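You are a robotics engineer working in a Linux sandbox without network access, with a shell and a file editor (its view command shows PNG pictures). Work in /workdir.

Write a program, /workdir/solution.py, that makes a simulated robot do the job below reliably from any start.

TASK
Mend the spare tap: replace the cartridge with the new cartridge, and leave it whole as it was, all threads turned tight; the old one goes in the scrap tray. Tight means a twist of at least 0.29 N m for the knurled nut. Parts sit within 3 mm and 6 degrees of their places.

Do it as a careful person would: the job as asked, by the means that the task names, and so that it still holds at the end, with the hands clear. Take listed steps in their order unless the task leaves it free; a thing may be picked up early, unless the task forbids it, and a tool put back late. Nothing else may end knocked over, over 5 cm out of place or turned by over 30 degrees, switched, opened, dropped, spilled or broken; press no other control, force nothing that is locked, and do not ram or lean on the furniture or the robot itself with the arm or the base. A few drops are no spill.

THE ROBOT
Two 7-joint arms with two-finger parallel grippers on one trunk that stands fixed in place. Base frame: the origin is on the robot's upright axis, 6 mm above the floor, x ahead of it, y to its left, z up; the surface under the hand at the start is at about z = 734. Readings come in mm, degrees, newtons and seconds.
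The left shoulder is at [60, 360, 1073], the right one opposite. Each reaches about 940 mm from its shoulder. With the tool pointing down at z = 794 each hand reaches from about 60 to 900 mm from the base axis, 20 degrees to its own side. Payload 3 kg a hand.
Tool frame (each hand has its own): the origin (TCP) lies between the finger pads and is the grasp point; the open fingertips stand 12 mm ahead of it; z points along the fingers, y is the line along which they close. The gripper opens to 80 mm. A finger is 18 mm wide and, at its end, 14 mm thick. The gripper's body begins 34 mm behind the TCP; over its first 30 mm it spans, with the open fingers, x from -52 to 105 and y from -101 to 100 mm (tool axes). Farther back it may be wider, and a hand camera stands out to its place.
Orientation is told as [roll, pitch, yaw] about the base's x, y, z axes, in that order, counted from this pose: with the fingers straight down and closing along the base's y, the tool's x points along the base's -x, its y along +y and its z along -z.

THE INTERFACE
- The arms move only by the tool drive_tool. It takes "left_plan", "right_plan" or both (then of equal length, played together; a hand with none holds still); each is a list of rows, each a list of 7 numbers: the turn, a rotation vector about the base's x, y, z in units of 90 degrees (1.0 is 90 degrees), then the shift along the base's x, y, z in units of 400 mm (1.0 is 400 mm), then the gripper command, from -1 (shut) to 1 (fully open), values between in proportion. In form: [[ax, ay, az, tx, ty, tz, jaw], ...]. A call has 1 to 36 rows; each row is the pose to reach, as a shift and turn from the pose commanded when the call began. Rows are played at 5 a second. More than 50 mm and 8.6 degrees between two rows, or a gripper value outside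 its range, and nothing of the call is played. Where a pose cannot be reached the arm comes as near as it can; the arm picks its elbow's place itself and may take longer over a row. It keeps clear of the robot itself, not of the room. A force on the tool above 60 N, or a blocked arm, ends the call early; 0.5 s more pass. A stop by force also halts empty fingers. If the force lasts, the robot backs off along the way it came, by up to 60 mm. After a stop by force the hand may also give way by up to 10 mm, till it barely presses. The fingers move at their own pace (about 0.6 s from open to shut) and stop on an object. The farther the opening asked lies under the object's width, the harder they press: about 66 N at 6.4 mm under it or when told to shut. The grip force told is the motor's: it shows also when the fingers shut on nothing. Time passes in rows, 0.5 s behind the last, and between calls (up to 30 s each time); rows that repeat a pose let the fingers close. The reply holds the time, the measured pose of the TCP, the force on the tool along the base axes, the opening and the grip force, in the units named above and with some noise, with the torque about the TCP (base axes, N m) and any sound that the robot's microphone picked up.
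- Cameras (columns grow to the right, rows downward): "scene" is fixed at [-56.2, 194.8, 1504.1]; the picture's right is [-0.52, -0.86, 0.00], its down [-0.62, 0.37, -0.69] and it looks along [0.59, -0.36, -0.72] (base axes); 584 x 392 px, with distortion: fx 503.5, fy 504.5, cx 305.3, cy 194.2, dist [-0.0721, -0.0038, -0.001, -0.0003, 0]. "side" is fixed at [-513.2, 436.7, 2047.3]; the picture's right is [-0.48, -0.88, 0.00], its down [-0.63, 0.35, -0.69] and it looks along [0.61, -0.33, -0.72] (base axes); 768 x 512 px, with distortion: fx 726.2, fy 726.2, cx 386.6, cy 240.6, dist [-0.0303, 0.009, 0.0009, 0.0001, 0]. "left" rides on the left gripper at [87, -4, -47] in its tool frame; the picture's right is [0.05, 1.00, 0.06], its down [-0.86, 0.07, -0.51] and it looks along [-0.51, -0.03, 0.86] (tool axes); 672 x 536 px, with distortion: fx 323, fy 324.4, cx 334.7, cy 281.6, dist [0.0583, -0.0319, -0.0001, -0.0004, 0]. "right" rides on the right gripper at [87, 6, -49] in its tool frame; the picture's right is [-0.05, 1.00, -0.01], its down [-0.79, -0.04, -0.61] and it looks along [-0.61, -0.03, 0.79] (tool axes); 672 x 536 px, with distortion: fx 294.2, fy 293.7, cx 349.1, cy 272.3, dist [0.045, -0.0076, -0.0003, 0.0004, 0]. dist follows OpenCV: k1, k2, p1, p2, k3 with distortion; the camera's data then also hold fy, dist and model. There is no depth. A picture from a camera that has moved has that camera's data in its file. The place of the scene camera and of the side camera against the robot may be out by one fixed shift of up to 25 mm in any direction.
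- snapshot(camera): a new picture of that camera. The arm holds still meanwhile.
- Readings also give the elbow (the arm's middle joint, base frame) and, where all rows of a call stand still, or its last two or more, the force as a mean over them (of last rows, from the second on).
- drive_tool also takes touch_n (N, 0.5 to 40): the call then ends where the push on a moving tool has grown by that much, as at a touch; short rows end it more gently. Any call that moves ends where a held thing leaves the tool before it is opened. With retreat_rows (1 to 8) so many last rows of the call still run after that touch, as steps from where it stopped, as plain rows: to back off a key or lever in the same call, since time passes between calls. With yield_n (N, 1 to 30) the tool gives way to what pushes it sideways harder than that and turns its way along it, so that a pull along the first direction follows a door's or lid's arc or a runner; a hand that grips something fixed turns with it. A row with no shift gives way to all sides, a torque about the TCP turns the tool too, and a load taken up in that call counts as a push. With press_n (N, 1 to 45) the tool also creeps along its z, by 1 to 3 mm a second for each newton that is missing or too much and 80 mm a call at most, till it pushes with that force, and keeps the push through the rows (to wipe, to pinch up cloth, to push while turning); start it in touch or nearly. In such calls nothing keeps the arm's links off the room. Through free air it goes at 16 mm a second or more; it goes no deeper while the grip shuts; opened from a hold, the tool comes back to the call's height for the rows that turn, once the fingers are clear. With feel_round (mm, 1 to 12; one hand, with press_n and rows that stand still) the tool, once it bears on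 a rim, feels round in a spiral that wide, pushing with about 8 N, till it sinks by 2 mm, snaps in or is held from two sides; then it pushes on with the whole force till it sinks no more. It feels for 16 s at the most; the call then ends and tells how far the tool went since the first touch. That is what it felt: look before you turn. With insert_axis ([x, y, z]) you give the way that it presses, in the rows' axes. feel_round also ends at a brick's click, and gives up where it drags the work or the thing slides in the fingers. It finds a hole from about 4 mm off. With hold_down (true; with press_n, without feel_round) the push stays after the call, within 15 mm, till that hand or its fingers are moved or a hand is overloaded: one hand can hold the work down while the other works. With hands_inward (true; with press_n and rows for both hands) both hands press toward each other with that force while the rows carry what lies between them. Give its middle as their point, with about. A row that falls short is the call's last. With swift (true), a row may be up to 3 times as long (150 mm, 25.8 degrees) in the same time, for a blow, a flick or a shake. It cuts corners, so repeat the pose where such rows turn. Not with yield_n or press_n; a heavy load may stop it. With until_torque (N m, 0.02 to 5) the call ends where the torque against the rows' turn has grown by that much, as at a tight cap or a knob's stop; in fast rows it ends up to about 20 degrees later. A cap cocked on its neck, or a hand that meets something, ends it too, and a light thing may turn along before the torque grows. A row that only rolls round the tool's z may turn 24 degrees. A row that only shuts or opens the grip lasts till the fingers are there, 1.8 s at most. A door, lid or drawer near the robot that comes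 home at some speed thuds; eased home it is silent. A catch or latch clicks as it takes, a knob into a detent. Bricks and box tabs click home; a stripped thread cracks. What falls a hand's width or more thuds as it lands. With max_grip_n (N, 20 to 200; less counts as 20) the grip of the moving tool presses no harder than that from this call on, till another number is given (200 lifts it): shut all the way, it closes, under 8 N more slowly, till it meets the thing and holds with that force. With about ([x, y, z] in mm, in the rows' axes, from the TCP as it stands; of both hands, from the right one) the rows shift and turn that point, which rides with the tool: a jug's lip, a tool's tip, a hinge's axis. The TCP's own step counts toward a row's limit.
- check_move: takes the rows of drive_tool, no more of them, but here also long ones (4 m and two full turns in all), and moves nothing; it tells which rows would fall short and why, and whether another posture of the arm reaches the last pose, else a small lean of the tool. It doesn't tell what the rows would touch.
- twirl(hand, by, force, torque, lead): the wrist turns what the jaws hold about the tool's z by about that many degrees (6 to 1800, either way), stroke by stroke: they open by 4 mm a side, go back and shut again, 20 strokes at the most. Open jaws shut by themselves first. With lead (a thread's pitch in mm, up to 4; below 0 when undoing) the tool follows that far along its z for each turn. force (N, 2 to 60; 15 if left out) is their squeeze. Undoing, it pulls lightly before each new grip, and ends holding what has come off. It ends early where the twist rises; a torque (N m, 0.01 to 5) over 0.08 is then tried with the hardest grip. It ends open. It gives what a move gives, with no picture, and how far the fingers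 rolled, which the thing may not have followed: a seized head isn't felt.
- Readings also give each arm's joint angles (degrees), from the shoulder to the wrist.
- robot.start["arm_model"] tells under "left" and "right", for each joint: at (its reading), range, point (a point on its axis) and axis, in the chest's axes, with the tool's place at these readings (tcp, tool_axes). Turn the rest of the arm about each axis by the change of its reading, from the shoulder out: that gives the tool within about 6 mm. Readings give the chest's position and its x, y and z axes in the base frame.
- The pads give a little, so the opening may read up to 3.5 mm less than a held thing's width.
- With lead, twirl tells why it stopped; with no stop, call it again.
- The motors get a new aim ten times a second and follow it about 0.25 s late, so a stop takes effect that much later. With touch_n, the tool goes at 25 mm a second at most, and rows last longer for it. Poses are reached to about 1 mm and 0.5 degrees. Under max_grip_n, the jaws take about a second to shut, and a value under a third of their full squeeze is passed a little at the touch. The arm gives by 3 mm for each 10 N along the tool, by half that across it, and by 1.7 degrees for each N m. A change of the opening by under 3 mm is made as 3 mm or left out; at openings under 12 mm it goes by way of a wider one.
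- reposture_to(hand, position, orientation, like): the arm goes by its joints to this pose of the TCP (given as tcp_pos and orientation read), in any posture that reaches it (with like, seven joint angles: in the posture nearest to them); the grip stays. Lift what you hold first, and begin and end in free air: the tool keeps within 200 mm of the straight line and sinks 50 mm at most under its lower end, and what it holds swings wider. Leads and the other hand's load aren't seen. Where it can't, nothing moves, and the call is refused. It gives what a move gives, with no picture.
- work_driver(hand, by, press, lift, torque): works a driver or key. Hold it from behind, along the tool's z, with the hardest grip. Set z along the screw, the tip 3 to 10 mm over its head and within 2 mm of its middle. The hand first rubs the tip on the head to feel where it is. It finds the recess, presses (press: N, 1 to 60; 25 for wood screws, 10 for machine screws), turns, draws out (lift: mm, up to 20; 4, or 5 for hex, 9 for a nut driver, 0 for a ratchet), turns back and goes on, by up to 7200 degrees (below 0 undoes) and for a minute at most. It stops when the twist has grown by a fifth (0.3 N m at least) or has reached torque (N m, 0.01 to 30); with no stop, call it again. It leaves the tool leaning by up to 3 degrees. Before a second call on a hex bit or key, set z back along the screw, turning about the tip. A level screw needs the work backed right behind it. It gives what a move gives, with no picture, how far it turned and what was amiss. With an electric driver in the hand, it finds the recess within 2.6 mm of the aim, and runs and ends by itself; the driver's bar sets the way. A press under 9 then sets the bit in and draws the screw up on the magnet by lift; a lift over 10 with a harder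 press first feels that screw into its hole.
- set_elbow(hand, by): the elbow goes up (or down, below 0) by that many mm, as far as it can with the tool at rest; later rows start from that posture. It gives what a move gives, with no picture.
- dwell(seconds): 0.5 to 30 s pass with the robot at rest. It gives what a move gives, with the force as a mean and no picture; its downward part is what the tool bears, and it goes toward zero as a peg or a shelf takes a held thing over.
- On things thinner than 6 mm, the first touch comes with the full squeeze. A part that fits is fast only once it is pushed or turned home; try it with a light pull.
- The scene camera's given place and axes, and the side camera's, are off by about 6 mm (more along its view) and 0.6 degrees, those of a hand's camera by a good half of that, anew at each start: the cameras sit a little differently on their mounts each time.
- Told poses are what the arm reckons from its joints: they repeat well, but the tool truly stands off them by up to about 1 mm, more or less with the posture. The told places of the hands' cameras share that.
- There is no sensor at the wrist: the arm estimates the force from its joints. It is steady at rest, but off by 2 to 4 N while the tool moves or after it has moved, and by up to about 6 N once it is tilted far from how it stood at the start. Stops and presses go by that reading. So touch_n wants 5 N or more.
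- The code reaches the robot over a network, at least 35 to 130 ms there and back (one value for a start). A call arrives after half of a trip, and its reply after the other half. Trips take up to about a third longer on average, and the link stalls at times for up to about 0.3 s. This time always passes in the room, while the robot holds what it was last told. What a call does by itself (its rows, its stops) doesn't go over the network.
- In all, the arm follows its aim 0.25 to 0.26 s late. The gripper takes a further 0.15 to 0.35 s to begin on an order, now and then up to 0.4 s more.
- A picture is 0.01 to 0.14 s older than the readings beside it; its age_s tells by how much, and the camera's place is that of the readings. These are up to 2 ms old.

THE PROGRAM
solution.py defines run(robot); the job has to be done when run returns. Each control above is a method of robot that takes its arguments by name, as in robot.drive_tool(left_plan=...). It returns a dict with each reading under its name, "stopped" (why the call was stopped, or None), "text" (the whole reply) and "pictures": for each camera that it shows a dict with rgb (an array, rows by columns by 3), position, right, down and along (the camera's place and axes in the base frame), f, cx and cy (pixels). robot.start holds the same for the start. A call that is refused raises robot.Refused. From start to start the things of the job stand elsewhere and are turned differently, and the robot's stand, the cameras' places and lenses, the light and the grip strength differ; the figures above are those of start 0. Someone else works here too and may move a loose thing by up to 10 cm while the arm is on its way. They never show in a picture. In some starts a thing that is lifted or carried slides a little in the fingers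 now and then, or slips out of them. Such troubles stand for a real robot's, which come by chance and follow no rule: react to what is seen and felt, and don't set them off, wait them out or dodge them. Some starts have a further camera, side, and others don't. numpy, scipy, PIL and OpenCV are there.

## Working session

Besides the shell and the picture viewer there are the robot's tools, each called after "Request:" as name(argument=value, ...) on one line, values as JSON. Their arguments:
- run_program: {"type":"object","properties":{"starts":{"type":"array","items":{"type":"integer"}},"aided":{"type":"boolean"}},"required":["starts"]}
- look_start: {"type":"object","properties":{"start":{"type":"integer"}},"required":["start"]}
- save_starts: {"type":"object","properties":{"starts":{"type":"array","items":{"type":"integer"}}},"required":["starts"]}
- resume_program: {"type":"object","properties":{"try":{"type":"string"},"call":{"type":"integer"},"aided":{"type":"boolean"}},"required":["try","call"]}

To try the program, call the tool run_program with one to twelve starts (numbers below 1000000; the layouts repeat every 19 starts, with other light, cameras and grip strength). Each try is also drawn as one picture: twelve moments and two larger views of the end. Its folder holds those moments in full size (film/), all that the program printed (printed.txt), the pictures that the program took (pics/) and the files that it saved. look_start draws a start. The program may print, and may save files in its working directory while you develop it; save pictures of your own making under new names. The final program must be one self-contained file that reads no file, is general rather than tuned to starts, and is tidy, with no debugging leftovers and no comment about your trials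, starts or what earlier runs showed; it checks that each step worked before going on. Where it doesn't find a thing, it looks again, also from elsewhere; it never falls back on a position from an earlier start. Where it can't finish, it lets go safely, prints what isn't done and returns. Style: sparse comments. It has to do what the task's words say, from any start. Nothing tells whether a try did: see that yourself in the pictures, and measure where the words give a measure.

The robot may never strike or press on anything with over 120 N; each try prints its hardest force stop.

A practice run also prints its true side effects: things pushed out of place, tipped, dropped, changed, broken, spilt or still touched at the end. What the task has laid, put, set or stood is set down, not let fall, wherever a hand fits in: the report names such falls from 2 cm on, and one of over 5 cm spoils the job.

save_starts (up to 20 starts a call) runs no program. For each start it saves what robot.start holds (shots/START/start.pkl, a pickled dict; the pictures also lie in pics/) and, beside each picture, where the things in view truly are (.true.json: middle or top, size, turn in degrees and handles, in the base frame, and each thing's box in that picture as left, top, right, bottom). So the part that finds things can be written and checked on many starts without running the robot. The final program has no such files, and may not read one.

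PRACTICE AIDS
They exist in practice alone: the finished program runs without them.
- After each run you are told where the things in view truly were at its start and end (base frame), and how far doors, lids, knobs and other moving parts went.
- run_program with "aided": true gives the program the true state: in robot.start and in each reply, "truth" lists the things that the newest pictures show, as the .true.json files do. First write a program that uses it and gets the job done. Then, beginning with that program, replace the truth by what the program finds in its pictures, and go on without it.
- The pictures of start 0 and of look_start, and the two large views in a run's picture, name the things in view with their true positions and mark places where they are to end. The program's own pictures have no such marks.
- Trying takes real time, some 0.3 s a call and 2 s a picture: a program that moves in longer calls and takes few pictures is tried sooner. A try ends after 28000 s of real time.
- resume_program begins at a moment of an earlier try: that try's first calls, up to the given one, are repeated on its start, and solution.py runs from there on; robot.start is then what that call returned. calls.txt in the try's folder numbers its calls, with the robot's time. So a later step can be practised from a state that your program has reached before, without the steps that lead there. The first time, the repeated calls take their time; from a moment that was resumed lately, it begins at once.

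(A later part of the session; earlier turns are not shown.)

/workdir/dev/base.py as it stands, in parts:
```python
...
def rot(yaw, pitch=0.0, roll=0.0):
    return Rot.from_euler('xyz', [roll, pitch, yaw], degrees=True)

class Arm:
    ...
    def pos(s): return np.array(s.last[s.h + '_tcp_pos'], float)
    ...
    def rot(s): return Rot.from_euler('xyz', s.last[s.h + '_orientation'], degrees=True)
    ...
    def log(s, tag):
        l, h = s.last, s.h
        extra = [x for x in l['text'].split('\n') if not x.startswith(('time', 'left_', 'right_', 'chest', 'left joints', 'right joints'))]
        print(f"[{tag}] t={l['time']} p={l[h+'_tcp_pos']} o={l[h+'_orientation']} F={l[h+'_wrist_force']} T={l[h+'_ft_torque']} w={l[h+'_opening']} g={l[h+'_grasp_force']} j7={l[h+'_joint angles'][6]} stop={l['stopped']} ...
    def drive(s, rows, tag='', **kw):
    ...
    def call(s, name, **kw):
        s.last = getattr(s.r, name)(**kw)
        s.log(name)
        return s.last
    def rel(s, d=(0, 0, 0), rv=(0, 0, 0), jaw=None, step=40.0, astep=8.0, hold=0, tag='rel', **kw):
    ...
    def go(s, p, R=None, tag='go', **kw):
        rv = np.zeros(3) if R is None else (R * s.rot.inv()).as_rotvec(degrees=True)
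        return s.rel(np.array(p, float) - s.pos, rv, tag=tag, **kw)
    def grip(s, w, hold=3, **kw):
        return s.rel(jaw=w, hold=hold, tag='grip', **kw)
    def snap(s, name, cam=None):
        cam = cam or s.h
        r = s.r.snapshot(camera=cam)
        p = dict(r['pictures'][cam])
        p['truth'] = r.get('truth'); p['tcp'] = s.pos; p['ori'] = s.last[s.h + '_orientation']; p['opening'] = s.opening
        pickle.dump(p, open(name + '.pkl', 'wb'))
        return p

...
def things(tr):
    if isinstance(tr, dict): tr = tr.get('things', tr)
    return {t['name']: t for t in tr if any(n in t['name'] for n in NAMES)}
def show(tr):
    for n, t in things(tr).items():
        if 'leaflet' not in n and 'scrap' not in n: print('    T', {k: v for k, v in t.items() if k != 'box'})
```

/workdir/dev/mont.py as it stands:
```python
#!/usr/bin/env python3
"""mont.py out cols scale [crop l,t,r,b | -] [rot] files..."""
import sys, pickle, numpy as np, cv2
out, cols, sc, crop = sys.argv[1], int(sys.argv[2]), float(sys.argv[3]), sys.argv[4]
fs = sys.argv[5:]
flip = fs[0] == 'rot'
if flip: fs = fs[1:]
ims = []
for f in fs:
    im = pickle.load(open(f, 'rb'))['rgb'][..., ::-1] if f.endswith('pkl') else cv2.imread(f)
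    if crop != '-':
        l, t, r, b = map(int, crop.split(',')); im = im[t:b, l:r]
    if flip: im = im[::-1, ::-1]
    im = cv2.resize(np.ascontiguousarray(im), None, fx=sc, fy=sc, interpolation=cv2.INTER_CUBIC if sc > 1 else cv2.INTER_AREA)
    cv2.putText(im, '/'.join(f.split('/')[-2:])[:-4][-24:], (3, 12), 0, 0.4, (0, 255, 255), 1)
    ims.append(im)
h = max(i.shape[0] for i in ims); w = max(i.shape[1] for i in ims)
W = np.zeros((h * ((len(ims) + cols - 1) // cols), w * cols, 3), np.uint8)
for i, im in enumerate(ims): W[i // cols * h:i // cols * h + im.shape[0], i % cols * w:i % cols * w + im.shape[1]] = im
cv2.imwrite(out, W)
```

```bash
cd /workdir; R=runs/003_start0; grep -v '^    T' $R/printed.txt | sed -n 3,17p | cut -c1-200; tail -3 $R/calls.txt; dev/mont.py my/b.png 3 1 90,60,590,500 rot $R/h[1234].pkl $R/d[02].pkl
```

```text
[go] t=5.6 p=[448.6, -40.7, 881.9] o=[0.0, 0.1, 7.2] F=[-2.3, -1.4, 0.1] T=[0.19, -0.22, 0.09] w=60.0 g=0.1 j7=59.0 stop=None []
[grip] t=7.5 p=[448.6, -40.1, 882.0] o=[0.1, 0.1, 6.8] F=[-3.1, -1.1, 0.2] T=[0.38, -0.29, 0.04] w=40.0 g=65.8 j7=58.5 stop=None []
[rel] t=9.0 p=[448.6, -40.1, 882.0] o=[0.1, 0.1, 6.8] F=[-0.6, -3.9, -8.6] T=[0.34, -0.35, 0.04] w=40.0 g=65.6 j7=58.5 stop=None []
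[rel] t=10.2 p=[448.6, -39.9, 889.9] o=[0.1, 0.1, 6.8] F=[-5.3, -1.8, -0.1] T=[0.25, -0.69, -0.01] w=40.0 g=66.0 j7=58.2 stop=None ['heard: pop']
[rel] t=11.4 p=[448.5, -39.8, 894.3] o=[0.1, 0.1, 6.8] F=[-3.3, -2.2, -0.8] T=[0.08, -0.3, -0.05] w=40.0 g=65.9 j7=58.1 stop=None []
[rel] t=12.7 p=[448.2, -39.8, 897.6] o=[0.1, 0.1, 6.8] F=[-2.8, -2.5, -1.2] T=[0.33, -0.17, -0.04] w=40.0 g=65.8 j7=57.9 stop=None []
[rel] t=13.9 p=[448.3, -39.9, 901.5] o=[0.1, 0.0, 6.8] F=[-4.0, -1.7, -1.2] T=[0.42, -0.44, -0.08] w=40.0 g=66.3 j7=57.7 stop=None []
[rel] t=15.1 p=[448.3, -39.9, 905.7] o=[0.1, 0.0, 6.8] F=[-4.9, -3.2, -0.4] T=[0.46, -0.58, -0.14] w=40.0 g=66.8 j7=57.6 stop=None []
[rel] t=16.3 p=[447.9, -40.6, 936.0] o=[0.1, 0.1, 6.8] F=[-2.0, -1.9, -0.8] T=[0.32, -0.13, -0.06] w=40.0 g=66.0 j7=56.5 stop=None []
[go] t=18.3 p=[380.8, 160.1, 939.5] o=[-0.3, -0.1, 7.2] F=[-3.5, -2.0, -0.3] T=[0.19, -0.39, 0.1] w=40.0 g=65.4 j7=35.1 stop=None []
[go] t=19.9 p=[379.9, 160.7, 770.1] o=[0.0, 0.1, 7.2] F=[-2.6, -1.7, 0.1] T=[0.11, -0.29, 0.06] w=40.0 g=66.1 j7=48.4 stop=None []
[rel] t=22.2 p=[379.9, 160.5, 753.5] o=[0.0, 0.2, 7.2] F=[-3.3, -2.4, -0.9] T=[0.3, -0.35, 0.16] w=40.0 g=65.7 j7=49.3 stop=stopped in row 8 (left hand): the force on the tool changed by as much as wa
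[grip] t=24.2 p=[379.9, 160.5, 753.5] o=[0.0, 0.1, 7.2] F=[-3.3, -2.2, -0.5] T=[0.29, -0.34, 0.16] w=60.0 g=0.0 j7=49.3 stop=None []
[rel] t=25.9 p=[380.6, 159.6, 813.6] o=[0.0, 0.1, 7.2] F=[-2.2, -3.7, -1.5] T=[0.57, -0.17, -0.1] w=60.0 g=0.0 j7=43.6 stop=None []
[go] t=27.7 p=[379.4, 160.4, 940.0] o=[0.0, 0.1, 6.7] F=[-2.0, -1.2, -0.5] T=[0.07, -0.08, -0.04] w=80.0 g=0.1 j7=33.9 stop=None []
34 44.0 s drive_tool
35 45.4 s drive_tool
36 45.6 s snapshot
```

View /workdir/my/b.png

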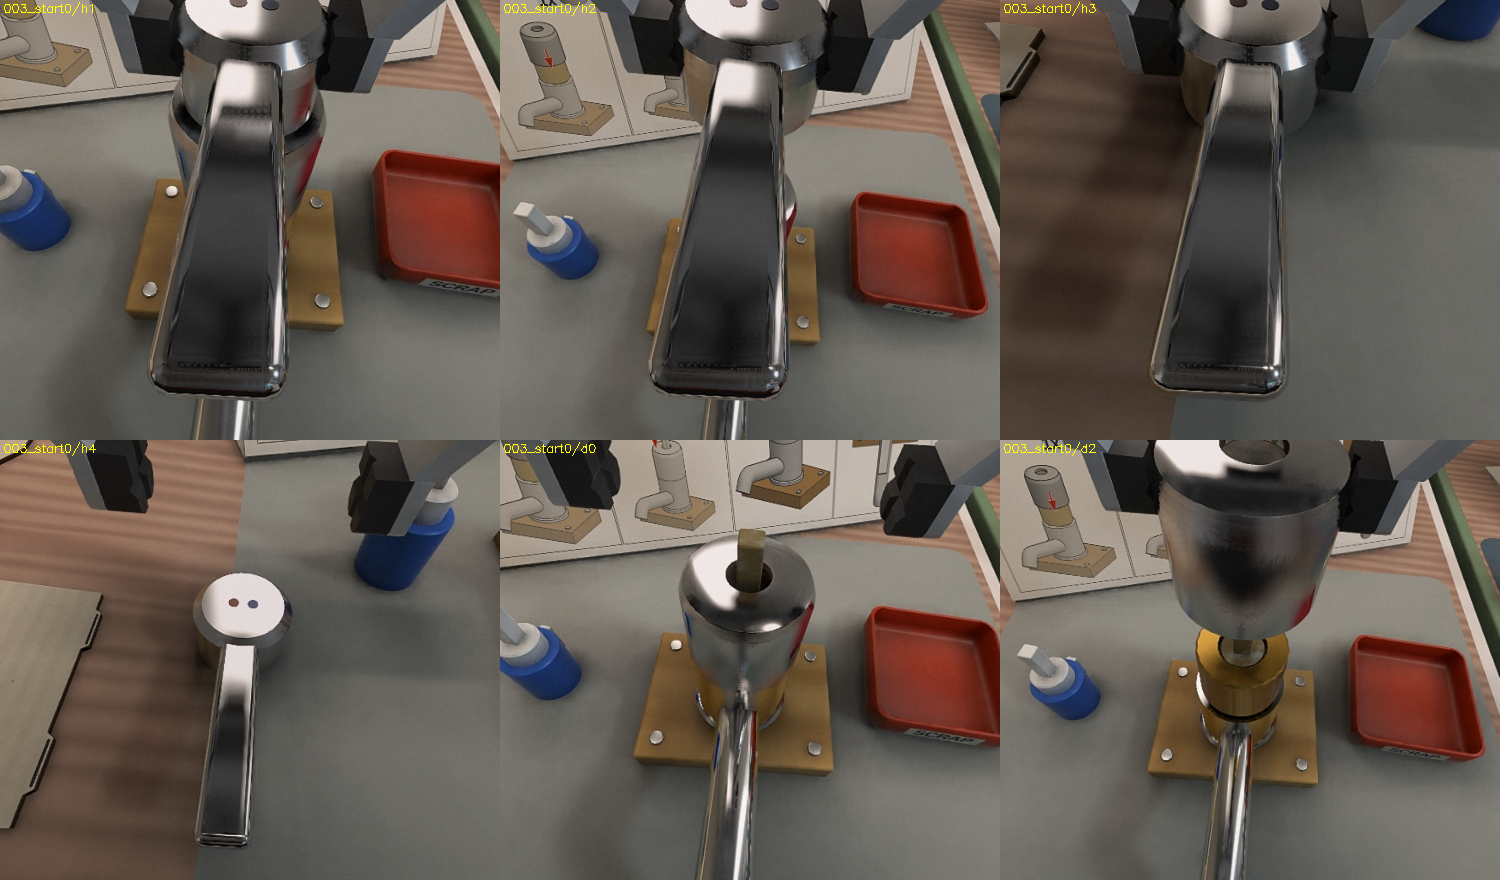

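```bash
cd /workdir; cat >> dev/base.py <<'EOF'

def print(*a):
    with open('log.txt', 'a') as f: f.write(' '.join(str(x) for x in a) + '\n')
EOF
cat > dev/e3.py <<'EOF'
def run(robot):
    a = Arm(robot, 'left')
    x, y, yaw = 448.3, -40, 7
    a.go([450, 170, 940], rot(yaw)); a.go([450, 170, 790], rot(yaw))
    a.rel([0, 0, -25], step=3, touch_n=6)
    a.grip(70); a.rel([0, 0, 50]); a.snap('d4')
    a.go([450, 170, 940], rot(yaw), jaw=80); a.go([x, y, 940], rot(yaw)); a.go([x, y, 890], rot(yaw), hold=2); a.snap('n0')
    a.go([x, y, 848], rot(yaw), hold=2, touch_n=8, jaw=60); a.snap('n1')
    a.grip(0)
    for i in range(5): a.rel(rv=[0, 0, 3], hold=2)
    show(a.snap('n2')['truth'])
    a.call('twirl', hand='left', by=-360, lead=-2, force=30)
    show(a.snap('n3')['truth'])
EOF
cat dev/base.py dev/e3.py > solution.py
```

```text
(no output)
```

Request:
resume_program(try="003_start0", call=36, aided=true)

```text
start 0: the program ran to its end; ended at 106 s after 21 calls; force stops 0; side effects: the hand isn't clear of mx worn; picture: runs/004_start0/film.png
truly, at the start (base frame, mm): new cartridge middle [444.0, 90.0, 773.0], turned 89.0 degrees; cover dome middle [448.0, -40.0, 838.0], turned -83.0 degrees; mixer handle middle [415.0, -44.0, 879.0], turned -83.0 degrees; scrap top [496.0, -176.0, 738.0], turned -88.0 degrees; spare tap leaflet middle [698.0, 37.0, 867.0], turned -65.0 degrees; palm brush middle [410.0, -367.0, 769.0], turned -88.0 degrees; scrap tray middle [496.0, -176.0, 746.0], turned -88.0 degrees; pink soap bottle middle [646.0, -334.0, 783.0], turned -78.0 degrees; pink pump head middle [542.0, -385.0, 745.0], turned -64.0 degrees; green soap bottle middle [613.0, -425.0, 783.0], turned -81.0 degrees; cream gift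 box right lid wing middle [494.0, 356.0, 736.0], turned to 0.0 degrees (shut 90.0, open 0.0); cream gift box right back ear middle [410.0, 334.0, 736.0], turned to 0.0 degrees (shut 90.0, open 0.0); drip grid middle [461.0, -584.0, 746.0], turned -55.0 degrees
truly, at the end (base frame, mm): new cartridge middle [444.0, 90.0, 773.0], turned 89.0 degrees; thrust ring middle [448.0, -40.0, 844.0], turned -83.0 degrees; knurled nut middle [448.0, -40.0, 837.0], turned 104.0 degrees; cover dome middle [451.0, 170.0, 758.0], turned -83.0 degrees; mixer handle middle [347.0, 156.0, 751.0], turned -83.0 degrees; cartridge middle [446.0, -41.0, 840.0], turned -83.0 degrees; scrap top [496.0, -176.0, 738.0], turned -88.0 degrees; scrap tray middle [496.0, -176.0, 746.0], turned -88.0 degrees; spare tap leaflet middle [698.0, 37.0, 867.0], turned -65.0 degrees; palm brush middle [410.0, -367.0, 769.0], turned -88.0 degrees; pink soap bottle middle [646.0, -334.0, 783.0], turned -78.0 degrees; cream gift box right inner wall middle [335.0, 253.0, 736.0], turned to 0.0 degrees (shut 90.0, open 0.0); pink pump head middle [542.0, -385.0, 745.0], turned -64.0 degrees; green soap bottle middle [613.0, -425.0, 783.0], turned -81.0 degrees; cream gift box right wall top middle [331.0, 284.0, 736.0], turned to 0.0 degrees (shut 90.0, open 0.0); cream gift box right back ear middle [410.0, 334.0, 736.0], turned to 0.0 degrees (shut 90.0, open 0.0)
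truly, parts that move: cream gift box right lid wing turns from 90 (shut) to 0 (open) degrees: 0 at the start, 0 to 0 on the way, 0 at the end; cream gift box right back ear turns from 90 (shut) to 0 (open) degrees: 0 at the start, 0 to 0 on the way, 0 at the end; cream gift box right inner wall turns from 90 (shut) to 0 (open) degrees: 0 at the start, 0 to 0 on the way, 0 at the end; cream gift box right wall top turns from 90 (shut) to 0 (open) degrees: 0 at the start, 0 to 0 on the way, 0 at the end; cream gift box right outer wall turns from 90 (shut) to 0 (open) degrees: -0 at the start, -0 to -0 on the way, -0 at the end; cream gift box back wall turns from 90 (shut) to 0 (open) degrees: -0 at the start, -0 to -0 on the way, -0 at the end; cream gift box front wall turns from 90 (shut) to 0 (open) degrees: 0 at the start, 0 to 0 on the way, 0 at the end; cream gift box lid turns from 90 (shut) to 0 (open) degrees: -0 at the start, -0 to -0 on the way, -0 at the end
```

```bash
cd /workdir; R=$(ls -d runs/* | tail -1); echo $R; grep -v "new cart\|handle\|dome" $R/log.txt | cut -c1-400 | tail -22; tail -2 $R/calls.txt
```

```text
runs/004_start0
[go] t=47.4 p=[450.3, 169.8, 939.5] o=[0.0, -0.2, 7.1] F=[-2.9, -2.6, 1.7] T=[0.36, -0.43, 0.11] w=52.0 g=66.1 j7=31.2 stop=None []
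[go] t=48.8 p=[450.1, 169.8, 790.2] o=[0.1, -0.1, 7.0] F=[-2.9, -0.9, 0.4] T=[0.19, -0.28, -0.02] w=52.0 g=65.3 j7=41.4 stop=None []
[rel] t=51.0 p=[450.0, 170.1, 775.8] o=[-0.4, -0.1, 6.9] F=[-2.8, -1.1, 0.5] T=[0.2, -0.21, 0.07] w=52.0 g=66.1 j7=41.6 stop=stopped in row 8 (left hand): the force on the tool changed by as much as was asked; the commanded pose now lies on the row's line, as far along as the tool got ["stopped in row 8 (left hand): the force on the tool changed by as much as was asked; the commanded pose now lies
[grip] t=52.8 p=[450.2, 169.8, 776.4] o=[0.0, 0.0, 6.9] F=[-4.2, -1.9, 2.2] T=[0.18, -0.52, -0.03] w=70.0 g=0.0 j7=41.9 stop=None []
[rel] t=53.8 p=[449.8, 169.4, 826.0] o=[0.2, 0.0, 6.9] F=[-4.3, -0.7, 0.2] T=[0.17, -0.45, 0.02] w=70.0 g=0.0 j7=38.4 stop=None []
[go] t=55.4 p=[449.9, 170.9, 940.3] o=[-0.3, 0.0, 6.9] F=[-2.2, -0.7, 1.3] T=[0.28, -0.21, -0.08] w=80.0 g=0.0 j7=30.2 stop=None []
[go] t=57.2 p=[448.4, -41.0, 939.9] o=[0.4, 0.1, 7.2] F=[-5.3, -1.6, 0.8] T=[0.29, -0.4, 0.01] w=80.0 g=0.0 j7=58.2 stop=None []
[go] t=58.6 p=[448.2, -39.5, 889.7] o=[-0.4, 0.1, 6.6] F=[-4.2, -1.4, -0.2] T=[0.15, -0.49, 0.0] w=80.0 g=0.0 j7=59.4 stop=None []
[go] t=61.5 p=[447.6, -39.9, 848.3] o=[0.0, 0.0, 7.0] F=[-1.3, -1.8, 1.2] T=[0.33, -0.19, 0.15] w=60.0 g=0.1 j7=62.5 stop=None []
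[grip] t=63.4 p=[447.6, -40.1, 848.4] o=[0.0, -0.1, 7.4] F=[-2.4, -3.6, 1.2] T=[0.22, -0.21, 0.14] w=46.8 g=66.1 j7=62.9 stop=None []
[rel] t=64.6 p=[447.6, -40.1, 848.4] o=[0.0, 0.0, 10.2] F=[-2.9, -4.4, 0.2] T=[0.34, -0.17, -0.03] w=46.8 g=66.1 j7=65.4 stop=None []
[rel] t=65.8 p=[447.6, -40.1, 848.4] o=[0.0, -0.1, 13.0] F=[-3.1, -4.5, 1.0] T=[0.33, -0.28, 0.12] w=46.8 g=66.0 j7=67.9 stop=None []
[rel] t=67.1 p=[447.6, -40.1, 848.4] o=[0.0, -0.1, 16.1] F=[-4.0, -5.1, 1.5] T=[0.29, -0.24, 0.04] w=46.8 g=65.8 j7=70.8 stop=None []
[rel] t=68.3 p=[447.6, -40.1, 848.5] o=[0.0, -0.1, 19.2] F=[-6.3, -4.7, -0.8] T=[0.02, -0.67, 0.07] w=46.8 g=66.1 j7=73.5 stop=None []
[rel] t=69.5 p=[447.6, -40.1, 848.5] o=[0.0, -0.1, 22.0] F=[-5.2, -4.6, 0.8] T=[0.17, -0.29, -0.04] w=46.8 g=65.5 j7=76.1 stop=None []
    T {'name': 'thrust ring', 'centre': [448.0, -40.0, 844.0], 'size': [34.0, 34.0, 9.0], 'yaw': -83.0, 'tilt': 0, 'foot_top_z': [840.0, 849.0]}
    T {'name': 'knurled nut', 'centre': [448.0, -40.0, 836.0], 'size': [46.0, 46.0, 36.0], 'yaw': 104.0, 'tilt': 0, 'foot_top_z': [818.0, 854.0]}
    T {'name': 'cartridge', 'centre': [446.0, -41.0, 840.0], 'size': [34.0, 37.0, 77.0], 'yaw': -83.0, 'tilt': 0, 'foot_top_z': [802.0, 879.0]}
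[twirl] t=106.0 p=[447.5, -40.2, 850.3] o=[0.0, 0.5, 22.2] F=[-2.9, -2.0, -0.5] T=[0.37, -0.26, 0.0] w=71.0 g=0.1 j7=58.7 stop=None ['fingers rolled: -360.0', 'strokes: 3']
    T {'name': 'thrust ring', 'centre': [448.0, -40.0, 844.0], 'size': [34.0, 34.0, 9.0], 'yaw': -83.0, 'tilt': 0, 'foot_top_z': [840.0, 849.0]}
    T {'name': 'knurled nut', 'centre': [448.0, -40.0, 837.0], 'size': [46.0, 46.0, 36.0], 'yaw': 104.0, 'tilt': 0, 'foot_top_z': [819.0, 855.0]}
    T {'name': 'cartridge', 'centre': [446.0, -41.0, 840.0], 'size': [34.0, 37.0, 77.0], 'yaw': -83.0, 'tilt': 0, 'foot_top_z': [802.0, 879.0]}
56 106.0 s twirl
57 106.1 s snapshot
```

```bash
cd /workdir; sed -i "s/ stop={l\['stopped'\]} {extra}/ {[e[:150] for e in extra]}/" dev/base.py; cat > dev/e4.py <<'EOF'
def run(robot):
    a = Arm(robot, 'left')
    for i in range(6):
        r = a.call('twirl', hand='left', by=-240, lead=-1.5, force=30)
        show(a.snap(f'n{i}')['truth'])
        if a.opening < 50: break
    for i in range(4): a.rel([0, 0, 4], hold=2)
    a.rel([0, 0, 60], hold=2); show(a.snap('n9')['truth'])
EOF
cat dev/base.py dev/e4.py > solution.py
```

```text
(no output)
```

Request:
resume_program(try="004_start0", call=57, aided=true)

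```text
start 0: the program ran to its end; ended at 254 s after 18 calls; force stops 0; side effects: none; picture: runs/005_start0/film.png
truly, at the start (base frame, mm): new cartridge middle [444.0, 90.0, 773.0], turned 89.0 degrees; cover dome middle [448.0, -40.0, 838.0], turned -83.0 degrees; mixer handle middle [415.0, -44.0, 879.0], turned -83.0 degrees; scrap top [496.0, -176.0, 738.0], turned -88.0 degrees; spare tap leaflet middle [698.0, 37.0, 867.0], turned -65.0 degrees; palm brush middle [410.0, -367.0, 769.0], turned -88.0 degrees; scrap tray middle [496.0, -176.0, 746.0], turned -88.0 degrees; pink soap bottle middle [646.0, -334.0, 783.0], turned -78.0 degrees; pink pump head middle [542.0, -385.0, 745.0], turned -64.0 degrees; green soap bottle middle [613.0, -425.0, 783.0], turned -81.0 degrees; cream gift box right lid wing middle [494.0, 356.0, 736.0], turned to 0.0 degrees (shut 90.0, open 0.0); cream gift box right back ear middle [410.0, 334.0, 736.0], turned to 0.0 degrees (shut 90.0, open 0.0); drip grid middle [461.0, -584.0, 746.0], turned -55.0 degrees
truly, at the end (base frame, mm): new cartridge middle [444.0, 90.0, 773.0], turned 89.0 degrees; thrust ring middle [448.0, -40.0, 844.0], turned -83.0 degrees; knurled nut middle [448.0, -40.0, 839.0], turned 103.0 degrees; cover dome middle [451.0, 170.0, 758.0], turned -83.0 degrees; mixer handle middle [347.0, 156.0, 751.0], turned -83.0 degrees; cartridge middle [446.0, -41.0, 840.0], turned -83.0 degrees; scrap top [496.0, -176.0, 738.0], turned -88.0 degrees; scrap tray middle [496.0, -176.0, 746.0], turned -88.0 degrees; spare tap leaflet middle [698.0, 37.0, 867.0], turned -65.0 degrees; palm brush middle [410.0, -367.0, 769.0], turned -88.0 degrees; pink soap bottle middle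 [646.0, -334.0, 783.0], turned -78.0 degrees; pink pump head middle [542.0, -385.0, 745.0], turned -64.0 degrees; green soap bottle middle [613.0, -425.0, 783.0], turned -81.0 degrees; cream gift box right inner wall middle [335.0, 253.0, 736.0], turned to 0.0 degrees (shut 90.0, open 0.0); cream gift box right wall top middle [331.0, 284.0, 736.0], turned to 0.0 degrees (shut 90.0, open 0.0); cream gift box right outer wall middle [327.0, 317.0, 736.0], turned to -0.0 degrees (shut 90.0, open 0.0)
truly, parts that move: cream gift box right lid wing turns from 90 (shut) to 0 (open) degrees: 0 at the start, 0 to 0 on the way, 0 at the end; cream gift box right back ear turns from 90 (shut) to 0 (open) degrees: 0 at the start, 0 to 0 on the way, 0 at the end; cream gift box right inner wall turns from 90 (shut) to 0 (open) degrees: 0 at the start, 0 to 0 on the way, 0 at the end; cream gift box right wall top turns from 90 (shut) to 0 (open) degrees: 0 at the start, 0 to 0 on the way, 0 at the end; cream gift box right outer wall turns from 90 (shut) to 0 (open) degrees: -0 at the start, -0 to -0 on the way, -0 at the end; cream gift box back wall turns from 90 (shut) to 0 (open) degrees: -0 at the start, -0 to -0 on the way, -0 at the end; cream gift box lid turns from 90 (shut) to 0 (open) degrees: -0 at the start, -0 to -0 on the way, -0 at the end
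```

```bash
cd /workdir; R=$(ls -d runs/* | tail -1); echo $R; grep -v "new cart\|handle\|dome\|'cartridge" $R/log.txt | cut -c1-400 | tail -22; tail -2 $R/calls.txt
```

```text
runs/005_start0
[twirl] t=163.6 p=[447.6, -40.0, 852.7] o=[0.8, -0.6, -37.5] F=[-2.9, -1.9, 0.1] T=[0.24, -0.25, -0.01] w=71.0 g=0.0 j7=5.2 ['fingers rolled: -240.0', 'strokes: 3']
    T {'name': 'thrust ring', 'centre': [448.0, -40.0, 844.0], 'size': [34.0, 34.0, 9.0], 'yaw': -83.0, 'tilt': 0, 'foot_top_z': [840.0, 849.0]}
    T {'name': 'knurled nut', 'centre': [448.0, -40.0, 839.0], 'size': [46.0, 46.0, 36.0], 'yaw': -135.0, 'tilt': 0, 'foot_top_z': [821.0, 857.0]}
[twirl] t=191.1 p=[447.9, -40.4, 854.2] o=[0.1, -0.9, 22.5] F=[-1.7, -2.1, 1.9] T=[0.31, -0.02, 0.14] w=71.0 g=0.0 j7=58.9 ['fingers rolled: -240.0', 'strokes: 3']
    T {'name': 'thrust ring', 'centre': [448.0, -40.0, 844.0], 'size': [34.0, 34.0, 9.0], 'yaw': -83.0, 'tilt': 0, 'foot_top_z': [840.0, 849.0]}
    T {'name': 'knurled nut', 'centre': [448.0, -40.0, 839.0], 'size': [46.0, 46.0, 36.0], 'yaw': 105.0, 'tilt': 0, 'foot_top_z': [821.0, 857.0]}
[twirl] t=206.3 p=[447.4, -40.6, 854.5] o=[0.0, -1.0, 42.6] F=[-2.1, -1.2, 1.6] T=[0.35, -0.17, -0.01] w=70.8 g=0.0 j7=78.0 ['fingers rolled: -21.0', 'strokes: 2', 'stopped: it turns too hard, or the strokes slip, at about 2.09 N m']
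    T {'name': 'thrust ring', 'centre': [448.0, -40.0, 844.0], 'size': [34.0, 34.0, 9.0], 'yaw': -83.0, 'tilt': 0, 'foot_top_z': [840.0, 849.0]}
    T {'name': 'knurled nut', 'centre': [448.0, -40.0, 839.0], 'size': [46.0, 46.0, 36.0], 'yaw': 103.0, 'tilt': 0, 'foot_top_z': [821.0, 857.0]}
[twirl] t=221.7 p=[447.1, -41.5, 854.7] o=[0.0, -1.1, 62.7] F=[-2.8, 1.3, -0.6] T=[-0.09, -0.2, -0.08] w=71.5 g=0.0 j7=96.9 ['fingers rolled: -21.0', 'strokes: 2', 'stopped: it turns too hard, or the strokes slip, at about 2.19 N m']
    T {'name': 'thrust ring', 'centre': [448.0, -40.0, 844.0], 'size': [34.0, 34.0, 9.0], 'yaw': -83.0, 'tilt': 0, 'foot_top_z': [840.0, 849.0]}
    T {'name': 'knurled nut', 'centre': [448.0, -40.0, 839.0], 'size': [46.0, 46.0, 36.0], 'yaw': 103.0, 'tilt': 0, 'foot_top_z': [821.0, 857.0]}
[twirl] t=247.0 p=[448.0, -41.7, 855.1] o=[0.0, 0.9, -98.8] F=[-2.4, -1.9, -1.3] T=[0.32, -0.34, -0.03] w=71.2 g=0.0 j7=-49.7 ['fingers rolled: -14.0', 'strokes: 2', 'stopped: it turns too hard, or the strokes slip, at about 1.42 N m']
    T {'name': 'thrust ring', 'centre': [448.0, -40.0, 844.0], 'size': [34.0, 34.0, 9.0], 'yaw': -83.0, 'tilt': 0, 'foot_top_z': [840.0, 849.0]}
    T {'name': 'knurled nut', 'centre': [448.0, -40.0, 839.0], 'size': [46.0, 46.0, 36.0], 'yaw': 103.0, 'tilt': 0, 'foot_top_z': [821.0, 857.0]}
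[rel] t=248.4 p=[447.9, -41.6, 859.1] o=[0.0, 0.9, -98.8] F=[-1.2, -0.9, -0.4] T=[0.12, 0.01, -0.17] w=71.2 g=0.1 j7=-49.8 []
[rel] t=249.6 p=[447.7, -41.6, 862.9] o=[0.0, 0.9, -98.8] F=[-1.4, -0.3, -2.0] T=[0.13, 0.05, -0.13] w=71.2 g=0.1 j7=-49.8 []
[rel] t=250.8 p=[447.9, -41.7, 867.3] o=[0.0, 0.9, -98.8] F=[-2.0, -1.5, -1.5] T=[0.27, -0.07, -0.07] w=71.2 g=0.1 j7=-49.9 []
[rel] t=252.0 p=[447.4, -42.5, 870.9] o=[0.0, 0.9, -98.8] F=[-2.6, -2.4, -2.2] T=[0.42, -0.21, 0.03] w=71.2 g=0.1 j7=-49.8 []
[rel] t=253.4 p=[447.7, -41.9, 931.4] o=[0.0, 0.9, -98.8] F=[-2.7, -3.2, -0.4] T=[0.41, -0.21, 0.06] w=71.2 g=0.0 j7=-50.6 []
    T {'name': 'thrust ring', 'centre': [448.0, -40.0, 844.0], 'size': [34.0, 34.0, 9.0], 'yaw': -83.0, 'tilt': 0, 'foot_top_z': [840.0, 849.0]}
    T {'name': 'knurled nut', 'centre': [448.0, -40.0, 839.0], 'size': [46.0, 46.0, 36.0], 'yaw': 103.0, 'tilt': 0, 'foot_top_z': [821.0, 857.0]}
74 253.4 s drive_tool
75 253.5 s snapshot
```

```bash
cd /workdir; R=runs/005_start0; grep -v "new cart\|handle\|dome\|'cartridge\|ring" $R/log.txt | cut -c1-300 | head -3; cat $R/calls.txt | head -70 | tail -14; dev/mont.py my/b.png 3 1 130,200,550,536 rot runs/004_start0/n[012].pkl $R/n[129].pkl
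```

```text
[twirl] t=128.3 p=[448.0, -40.1, 851.5] o=[-0.7, 0.4, 82.4] F=[-2.0, -2.4, -0.6] T=[0.49, -0.14, 0.06] w=71.0 g=0.1 j7=117.4 ['fingers rolled: -240.0', 'strokes: 2']
    T {'name': 'knurled nut', 'centre': [448.0, -40.0, 838.0], 'size': [46.0, 46.0, 36.0], 'yaw': -15.0, 'tilt': 0, 'foot_top_z': [820.0, 856.0]}
[twirl] t=163.6 p=[447.6, -40.0, 852.7] o=[0.8, -0.6, -37.5] F=[-2.9, -1.9, 0.1] T=[0.24, -0.25, -0.01] w=71.0 g=0.0 j7=5.2 ['fingers rolled: -240.0', 'strokes: 3']
57 106.1 s snapshot
58 128.3 s twirl
59 128.4 s snapshot
60 163.6 s twirl
61 163.7 s snapshot
62 191.1 s twirl
63 191.2 s snapshot
64 206.3 s twirl
65 206.4 s snapshot
66 221.7 s twirl
67 221.8 s snapshot
68 247.0 s twirl
69 247.1 s snapshot
70 248.4 s drive_tool
```

View /workdir/my/b.png

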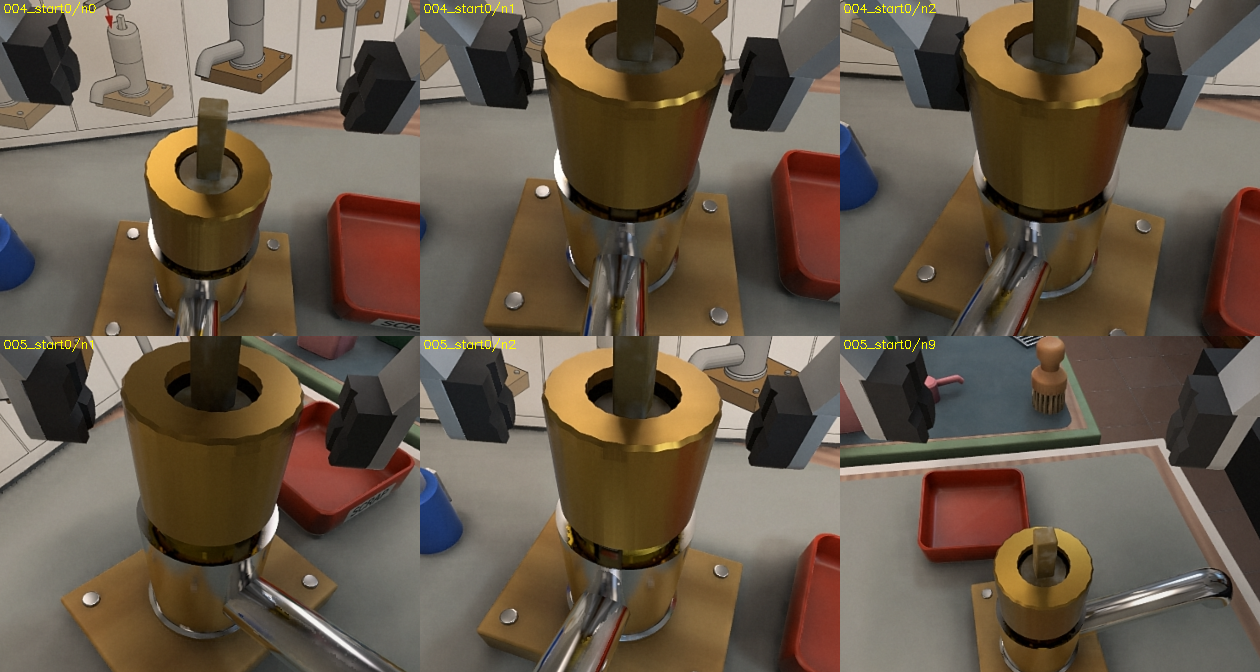

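```bash
cd /workdir; cat >> dev/base.py <<'EOF'
def brief(tr, *names):
    T = things(tr)
    print('     ', [(n, T[n]['centre'], T[n]['yaw'], T[n]['tilt']) for n in names if n in T])
EOF
cat > dev/e5.py <<'EOF'
def run(robot):
    a = Arm(robot, 'left')
    for s in range(4):
        a.go([447.8, -40.1, 849], rot(-150), jaw=62, astep=20, hold=1) if s == 0 else a.rel(rv=[0, 0, -180], jaw=62, astep=20)
        a.go([447.8, -40.1, 849], rot(-150), hold=1)
        a.grip(0)
        a.rel([0, 0, 2.5], hold=2)
        for i in range(6):
            r = a.rel([0, 0, 0.1], rv=[0, 0, 30], hold=1)
            brief(r['truth'], 'knurled nut')
        if a.pos[2] > 851.5: break
        a.grip(62)
    for i in range(4): a.rel([0, 0, 4], hold=2)
    a.rel([0, 0, 60], hold=2); show(a.snap('n9')['truth'])
EOF
cat dev/base.py dev/e5.py > solution.py
```

```text
(no output)
```

Request:
resume_program(try="004_start0", call=57, aided=true)

```text
start 0: the program ran to its end; ended at 167 s after 38 calls; force stops 0; side effects: mx nut is still touched; picture: runs/006_start0/film.png
truly, at the start (base frame, mm): new cartridge middle [444.0, 90.0, 773.0], turned 89.0 degrees; cover dome middle [448.0, -40.0, 838.0], turned -83.0 degrees; mixer handle middle [415.0, -44.0, 879.0], turned -83.0 degrees; scrap top [496.0, -176.0, 738.0], turned -88.0 degrees; spare tap leaflet middle [698.0, 37.0, 867.0], turned -65.0 degrees; palm brush middle [410.0, -367.0, 769.0], turned -88.0 degrees; scrap tray middle [496.0, -176.0, 746.0], turned -88.0 degrees; pink soap bottle middle [646.0, -334.0, 783.0], turned -78.0 degrees; pink pump head middle [542.0, -385.0, 745.0], turned -64.0 degrees; green soap bottle middle [613.0, -425.0, 783.0], turned -81.0 degrees; cream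 gift box right lid wing middle [494.0, 356.0, 736.0], turned to 0.0 degrees (shut 90.0, open 0.0); cream gift box right back ear middle [410.0, 334.0, 736.0], turned to 0.0 degrees (shut 90.0, open 0.0); drip grid middle [461.0, -584.0, 746.0], turned -55.0 degrees
truly, at the end (base frame, mm): new cartridge middle [444.0, 90.0, 773.0], turned 89.0 degrees; thrust ring middle [449.0, -40.0, 845.0], turned -83.0 degrees; knurled nut middle [449.0, -40.0, 918.0], turned -76.0 degrees; cover dome middle [451.0, 170.0, 758.0], turned -83.0 degrees; mixer handle middle [347.0, 156.0, 751.0], turned -83.0 degrees; cartridge middle [447.0, -40.0, 841.0], turned -83.0 degrees; scrap top [496.0, -176.0, 738.0], turned -88.0 degrees; scrap tray middle [496.0, -176.0, 746.0], turned -88.0 degrees; spare tap leaflet middle [698.0, 37.0, 867.0], turned -65.0 degrees; palm brush middle [410.0, -367.0, 769.0], turned -88.0 degrees; pink soap bottle middle [646.0, -334.0, 783.0], turned -78.0 degrees; pink pump head middle [542.0, -385.0, 745.0], turned -64.0 degrees; green soap bottle middle [613.0, -425.0, 783.0], turned -81.0 degrees; cream gift box right inner wall middle [335.0, 253.0, 736.0], turned to 0.0 degrees (shut 90.0, open 0.0); cream gift box right wall top middle [331.0, 284.0, 736.0], turned to 0.0 degrees (shut 90.0, open 0.0); cream gift box right back ear middle [410.0, 334.0, 736.0], turned to 0.0 degrees (shut 90.0, open 0.0)
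truly, parts that move: cream gift box right lid wing turns from 90 (shut) to 0 (open) degrees: 0 at the start, 0 to 0 on the way, 0 at the end; cream gift box right back ear turns from 90 (shut) to 0 (open) degrees: 0 at the start, 0 to 0 on the way, 0 at the end; cream gift box right inner wall turns from 90 (shut) to 0 (open) degrees: 0 at the start, 0 to 0 on the way, 0 at the end; cream gift box right wall top turns from 90 (shut) to 0 (open) degrees: 0 at the start, 0 to 0 on the way, 0 at the end; cream gift box right outer wall turns from 90 (shut) to 0 (open) degrees: -0 at the start, -0 to -0 on the way, -0 at the end
```

```bash
cd /workdir; R=$(ls -d runs/* | tail -1); echo $R; grep -v "new cart\|handle\|dome\|'cartridge" $R/log.txt | sed 's/ j7=[-0-9.]*//; s/knurled nut//' | cut -c1-300 | tail -62; tail -2 $R/calls.txt
```

```text
runs/006_start0
[go] t=108.8 p=[448.0, -40.2, 849.0] o=[0.1, -0.2, -150.2] F=[-4.6, 0.2, 1.6] T=[-0.17, -0.44, 0.09] w=62.0 g=0.0 []
[go] t=109.8 p=[447.5, -39.7, 849.2] o=[-0.1, 0.3, -149.6] F=[-2.1, -0.4, -0.5] T=[0.14, -0.1, 0.12] w=62.0 g=0.0 []
[grip] t=112.2 p=[447.5, -40.2, 849.2] o=[-0.1, 0.3, -149.6] F=[-2.2, -0.2, -0.4] T=[0.13, -0.13, 0.01] w=46.5 g=66.3 []
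[rel] t=113.4 p=[447.5, -40.1, 849.2] o=[-0.1, 0.3, -149.6] F=[-1.5, -1.0, -6.2] T=[0.12, -0.11, 0.01] w=46.5 g=65.8 []
[rel] t=115.0 p=[447.6, -40.3, 849.3] o=[-0.1, 0.3, -119.5] F=[-3.6, -2.3, -5.2] T=[0.4, -0.4, -0.03] w=46.5 g=66.8 []
      [('', [448.0, -40.0, 837.0], 134.0, 0)]
[rel] t=116.6 p=[447.8, -40.3, 849.4] o=[-0.1, 0.3, -89.8] F=[-3.8, -1.6, -5.8] T=[0.32, -0.55, 0.07] w=46.5 g=65.9 []
      [('', [448.0, -40.0, 838.0], 164.0, 0)]
[rel] t=118.3 p=[448.0, -40.3, 849.6] o=[-0.1, 0.3, -59.6] F=[-2.5, -1.7, -3.8] T=[0.28, -0.22, -0.06] w=46.5 g=66.4 []
      [('', [448.0, -40.0, 838.0], -166.0, 0)]
[rel] t=119.9 p=[448.1, -40.4, 849.7] o=[0.0, 0.3, -29.6] F=[-1.5, -3.1, -6.5] T=[0.21, -0.3, -0.17] w=46.5 g=66.0 []
      [('', [448.0, -40.0, 838.0], -136.0, 0)]
[rel] t=121.5 p=[448.1, -40.2, 849.9] o=[0.0, 0.3, 0.4] F=[-1.3, -4.5, -8.2] T=[0.34, -0.48, 0.01] w=46.5 g=66.1 []
      [('', [448.0, -40.0, 838.0], -106.0, 0)]
[rel] t=123.2 p=[448.1, -40.1, 850.0] o=[0.0, 0.3, 30.4] F=[-2.9, -1.0, -4.8] T=[0.13, -0.25, 0.03] w=46.5 g=65.7 []
      [('', [448.0, -40.0, 838.0], -76.0, 0)]
[grip] t=125.8 p=[448.1, -40.1, 850.0] o=[0.0, 0.3, 30.3] F=[-2.7, -0.7, 1.4] T=[0.16, -0.24, -0.02] w=61.5 g=0.0 []
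[rel] t=128.2 p=[447.3, -40.5, 851.9] o=[0.0, 0.3, -150.1] F=[-2.4, -0.1, 0.8] T=[0.12, -0.37, 0.01] w=61.5 g=0.1 []
[go] t=129.3 p=[447.8, -39.0, 849.5] o=[-0.1, 0.3, -149.5] F=[-1.8, -0.8, 0.0] T=[0.14, -0.18, 0.04] w=61.5 g=0.1 []
[grip] t=131.1 p=[447.9, -40.1, 849.2] o=[0.2, -0.1, -149.7] F=[-4.7, -3.3, 0.4] T=[0.3, -0.5, -0.13] w=47.0 g=66.1 []
[rel] t=132.3 p=[447.9, -40.1, 849.2] o=[0.2, -0.1, -149.7] F=[-3.4, -4.8, -4.2] T=[0.28, -0.52, -0.11] w=47.0 g=65.4 []
[rel] t=133.9 p=[448.0, -40.2, 849.4] o=[0.2, 0.0, -119.9] F=[-5.0, -6.6, -4.6] T=[0.33, -0.4, -0.06] w=47.0 g=66.4 []
      [('', [448.0, -40.0, 838.0], -46.0, 0)]
[rel] t=135.6 p=[448.0, -40.2, 849.5] o=[0.2, 0.0, -89.7] F=[-4.6, -5.9, -3.7] T=[0.16, -0.26, 0.1] w=47.0 g=66.4 []
      [('', [448.0, -40.0, 838.0], -16.0, 0)]
[rel] t=137.2 p=[448.0, -40.2, 849.6] o=[0.2, 0.0, -59.8] F=[-3.3, -2.4, -5.6] T=[0.08, -0.44, 0.03] w=47.0 g=65.7 []
      [('', [448.0, -40.0, 838.0], 14.0, 0)]
[rel] t=138.8 p=[448.0, -40.2, 850.0] o=[0.1, 0.0, -29.7] F=[-3.1, -3.5, -6.7] T=[0.39, -0.41, 0.02] w=47.0 g=65.7 []
      [('', [448.0, -40.0, 839.0], 44.0, 0)]
[rel] t=140.4 p=[448.0, -40.2, 850.1] o=[0.2, 0.0, 0.4] F=[-3.9, -0.7, -5.3] T=[0.28, -0.37, -0.01] w=47.0 g=66.2 []
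      [('', [448.0, -40.0, 839.0], 74.0, 0)]
[rel] t=142.0 p=[448.0, -40.2, 850.3] o=[0.2, -0.1, 30.5] F=[-3.7, -2.7, -6.7] T=[0.35, -0.45, 0.0] w=47.0 g=66.0 []
      [('', [448.0, -40.0, 839.0], 104.0, 0)]
[grip] t=144.3 p=[448.0, -40.2, 850.2] o=[0.2, -0.1, 30.4] F=[-3.1, -1.9, -0.6] T=[0.32, -0.43, -0.1] w=62.0 g=0.0 []
[rel] t=146.7 p=[447.5, -40.1, 852.4] o=[0.0, -0.2, -150.1] F=[-4.4, -0.6, 0.4] T=[0.22, -0.28, 0.07] w=62.0 g=0.1 []
[go] t=147.7 p=[448.2, -39.4, 848.7] o=[-0.2, 0.2, -149.7] F=[-6.0, -3.2, 1.3] T=[0.49, -0.52, 0.08] w=62.0 g=0.1 []
[grip] t=149.8 p=[448.6, -39.8, 849.0] o=[-0.2, 0.3, -149.6] F=[-6.2, -1.9, 1.5] T=[0.34, -0.52, 0.12] w=47.0 g=65.8 []
[rel] t=151.0 p=[448.6, -39.8, 849.0] o=[-0.2, 0.3, -149.6] F=[-6.0, -2.6, -4.5] T=[0.32, -0.55, 0.13] w=47.0 g=66.2 []
[rel] t=152.6 p=[448.2, -39.5, 849.1] o=[-0.2, 0.3, -119.7] F=[-1.1, -1.9, -4.4] T=[0.3, -0.14, 0.02] w=47.0 g=65.9 []
      [('', [448.0, -40.0, 839.0], 134.0, 0)]
[rel] t=154.2 p=[447.7, -39.3, 849.4] o=[-0.2, 0.3, -89.6] F=[-4.2, -0.3, -5.9] T=[0.26, -0.05, -0.21] w=47.0 g=66.5 []
      [('', [448.0, -40.0, 839.0], 164.0, 0)]
[rel] t=155.8 p=[447.3, -39.5, 849.5] o=[-0.2, 0.3, -59.3] F=[-5.1, 2.4, -5.7] T=[0.0, -0.23, 0.14] w=47.0 g=66.2 []
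      [('', [448.0, -40.0, 839.0], -166.0, 0)]
[rel] t=157.5 p=[446.8, -39.7, 849.3] o=[-0.1, 0.3, -29.6] F=[-6.2, -0.9, -5.2] T=[0.05, -0.16, 0.11] w=47.0 g=65.9 []
      [('', [448.0, -40.0, 839.0], -136.0, 0)]
[rel] t=159.1 p=[447.5, -40.0, 852.5] o=[-0.3, 0.1, 0.8] F=[-7.0, -2.5, -1.0] T=[0.24, -0.28, 0.16] w=47.0 g=66.1 []
      [('', [448.0, -40.0, 842.0], -106.0, 0)]
[rel] t=160.7 p=[447.6, -40.3, 852.0] o=[-0.1, 0.1, 30.7] F=[-5.8, -3.1, 0.7] T=[0.24, -0.24, -0.05] w=47.0 g=65.6 []
      [('', [448.0, -40.0, 842.0], -76.0, 0)]
[rel] t=161.9 p=[447.8, -39.6, 855.3] o=[0.0, 0.0, 30.5] F=[-3.2, -1.5, -0.8] T=[0.1, -0.12, -0.02] w=47.0 g=66.0 []
[rel] t=163.2 p=[448.1, -39.8, 859.3] o=[0.1, 0.1, 30.4] F=[-5.4, -1.1, -1.7] T=[0.23, -0.28, -0.06] w=47.0 g=65.9 []
[rel] t=164.4 p=[448.1, -40.0, 863.2] o=[0.0, 0.0, 30.5] F=[-3.8, -2.4, -0.9] T=[0.16, -0.24, 0.17] w=47.0 g=65.5 []
[rel] t=165.6 p=[448.0, -40.1, 867.9] o=[0.0, 0.0, 30.4] F=[-3.0, -1.9, -0.9] T=[0.34, -0.33, 0.01] w=47.0 g=66.2 []
[rel] t=167.0 p=[448.6, -40.2, 928.2] o=[0.0, 0.0, 30.4] F=[-2.7, -1.3, 0.1] T=[0.27, -0.29, 0.23] w=47.0 g=66.2 []
    T {'name': 'thrust ring', 'centre': [449.0, -40.0, 845.0], 'size': [34.0, 34.0, 9.0], 'yaw': -83.0, 'tilt': 1, 'foot_top_z': [840.0, 849.0]}
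    T {'name': '', 'centre': [449.0, -40.0, 918.0], 'size': [46.0, 46.0, 36.0], 'yaw': -76.0, 'tilt': 0, 'foot_top_z': [900.0, 936.0]}
94 167.0 s drive_tool
95 167.1 s snapshot
```

```bash
cd /workdir; cat > dev/e6.py <<'EOF'
def run(robot):
    a = Arm(robot, 'left')
    x, y, yaw = 448.0, -40.1, 7
    a.go([520, 140, 930], rot(yaw)); a.go([520, 140, 780], rot(yaw))
    a.rel([0, 0, -25], step=3, touch_n=6)
    a.grip(70); a.rel([0, 0, 50]); a.snap('n4')
    a.go([520, 140, 930], rot(yaw), jaw=80); a.go([x, y, 930], rot(yaw)); a.go([x, y, 890], rot(yaw), hold=2); a.snap('r0')
    a.go([x, y, 853.5], rot(yaw), hold=2, touch_n=8, jaw=50); a.snap('r1')
    a.grip(0, hold=6, max_grip_n=20); a.snap('r2')
    for i in range(3): a.rel([0, 0, 4], hold=2)
    a.rel([0, 0, 50], hold=2); show(a.snap('r3')['truth'])
    a.go([370, 70, 920], rot(yaw)); a.go([370, 70, 765], rot(yaw))
    a.rel([0, 0, -25], step=3, touch_n=6)
    a.grip(50); a.rel([0, 0, 40]); show(a.snap('r4')['truth'])
    a.go([370, 70, 920], rot(yaw), jaw=50); a.go([x, y, 920], rot(yaw)); a.go([x, y, 880], rot(yaw), hold=2); a.snap('c0')
    a.go([x, y, 842], rot(yaw), hold=2, touch_n=6, step=3); a.snap('c1')
    a.go([x, y, 869], rot(yaw), hold=2)
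    a.grip(0, hold=4, max_grip_n=200); a.snap('c2')
    for i in range(4): a.rel([0, 0, 4], hold=2)
    a.rel([0, 0, 50], hold=2); show(a.snap('c3')['truth'])
    a.go([496, -176, 930], rot(yaw)); a.go([496, -176, 825], rot(yaw)); a.snap('c4')
    a.rel([0, 0, -30], step=3, touch_n=6)
    a.grip(50); a.rel([0, 0, 40]); show(a.snap('c5')['truth'])
    a.go([496, -176, 880], rot(yaw), jaw=80); a.go([x, y, 880], rot(yaw)); a.go([x, y, 850], rot(yaw), hold=2); a.snap('b0')
    a.go([x + 60, y, 860], rot(yaw), hold=2); a.snap('b1')
EOF
cat dev/base.py dev/e6.py > solution.py
```

```text
(no output)
```

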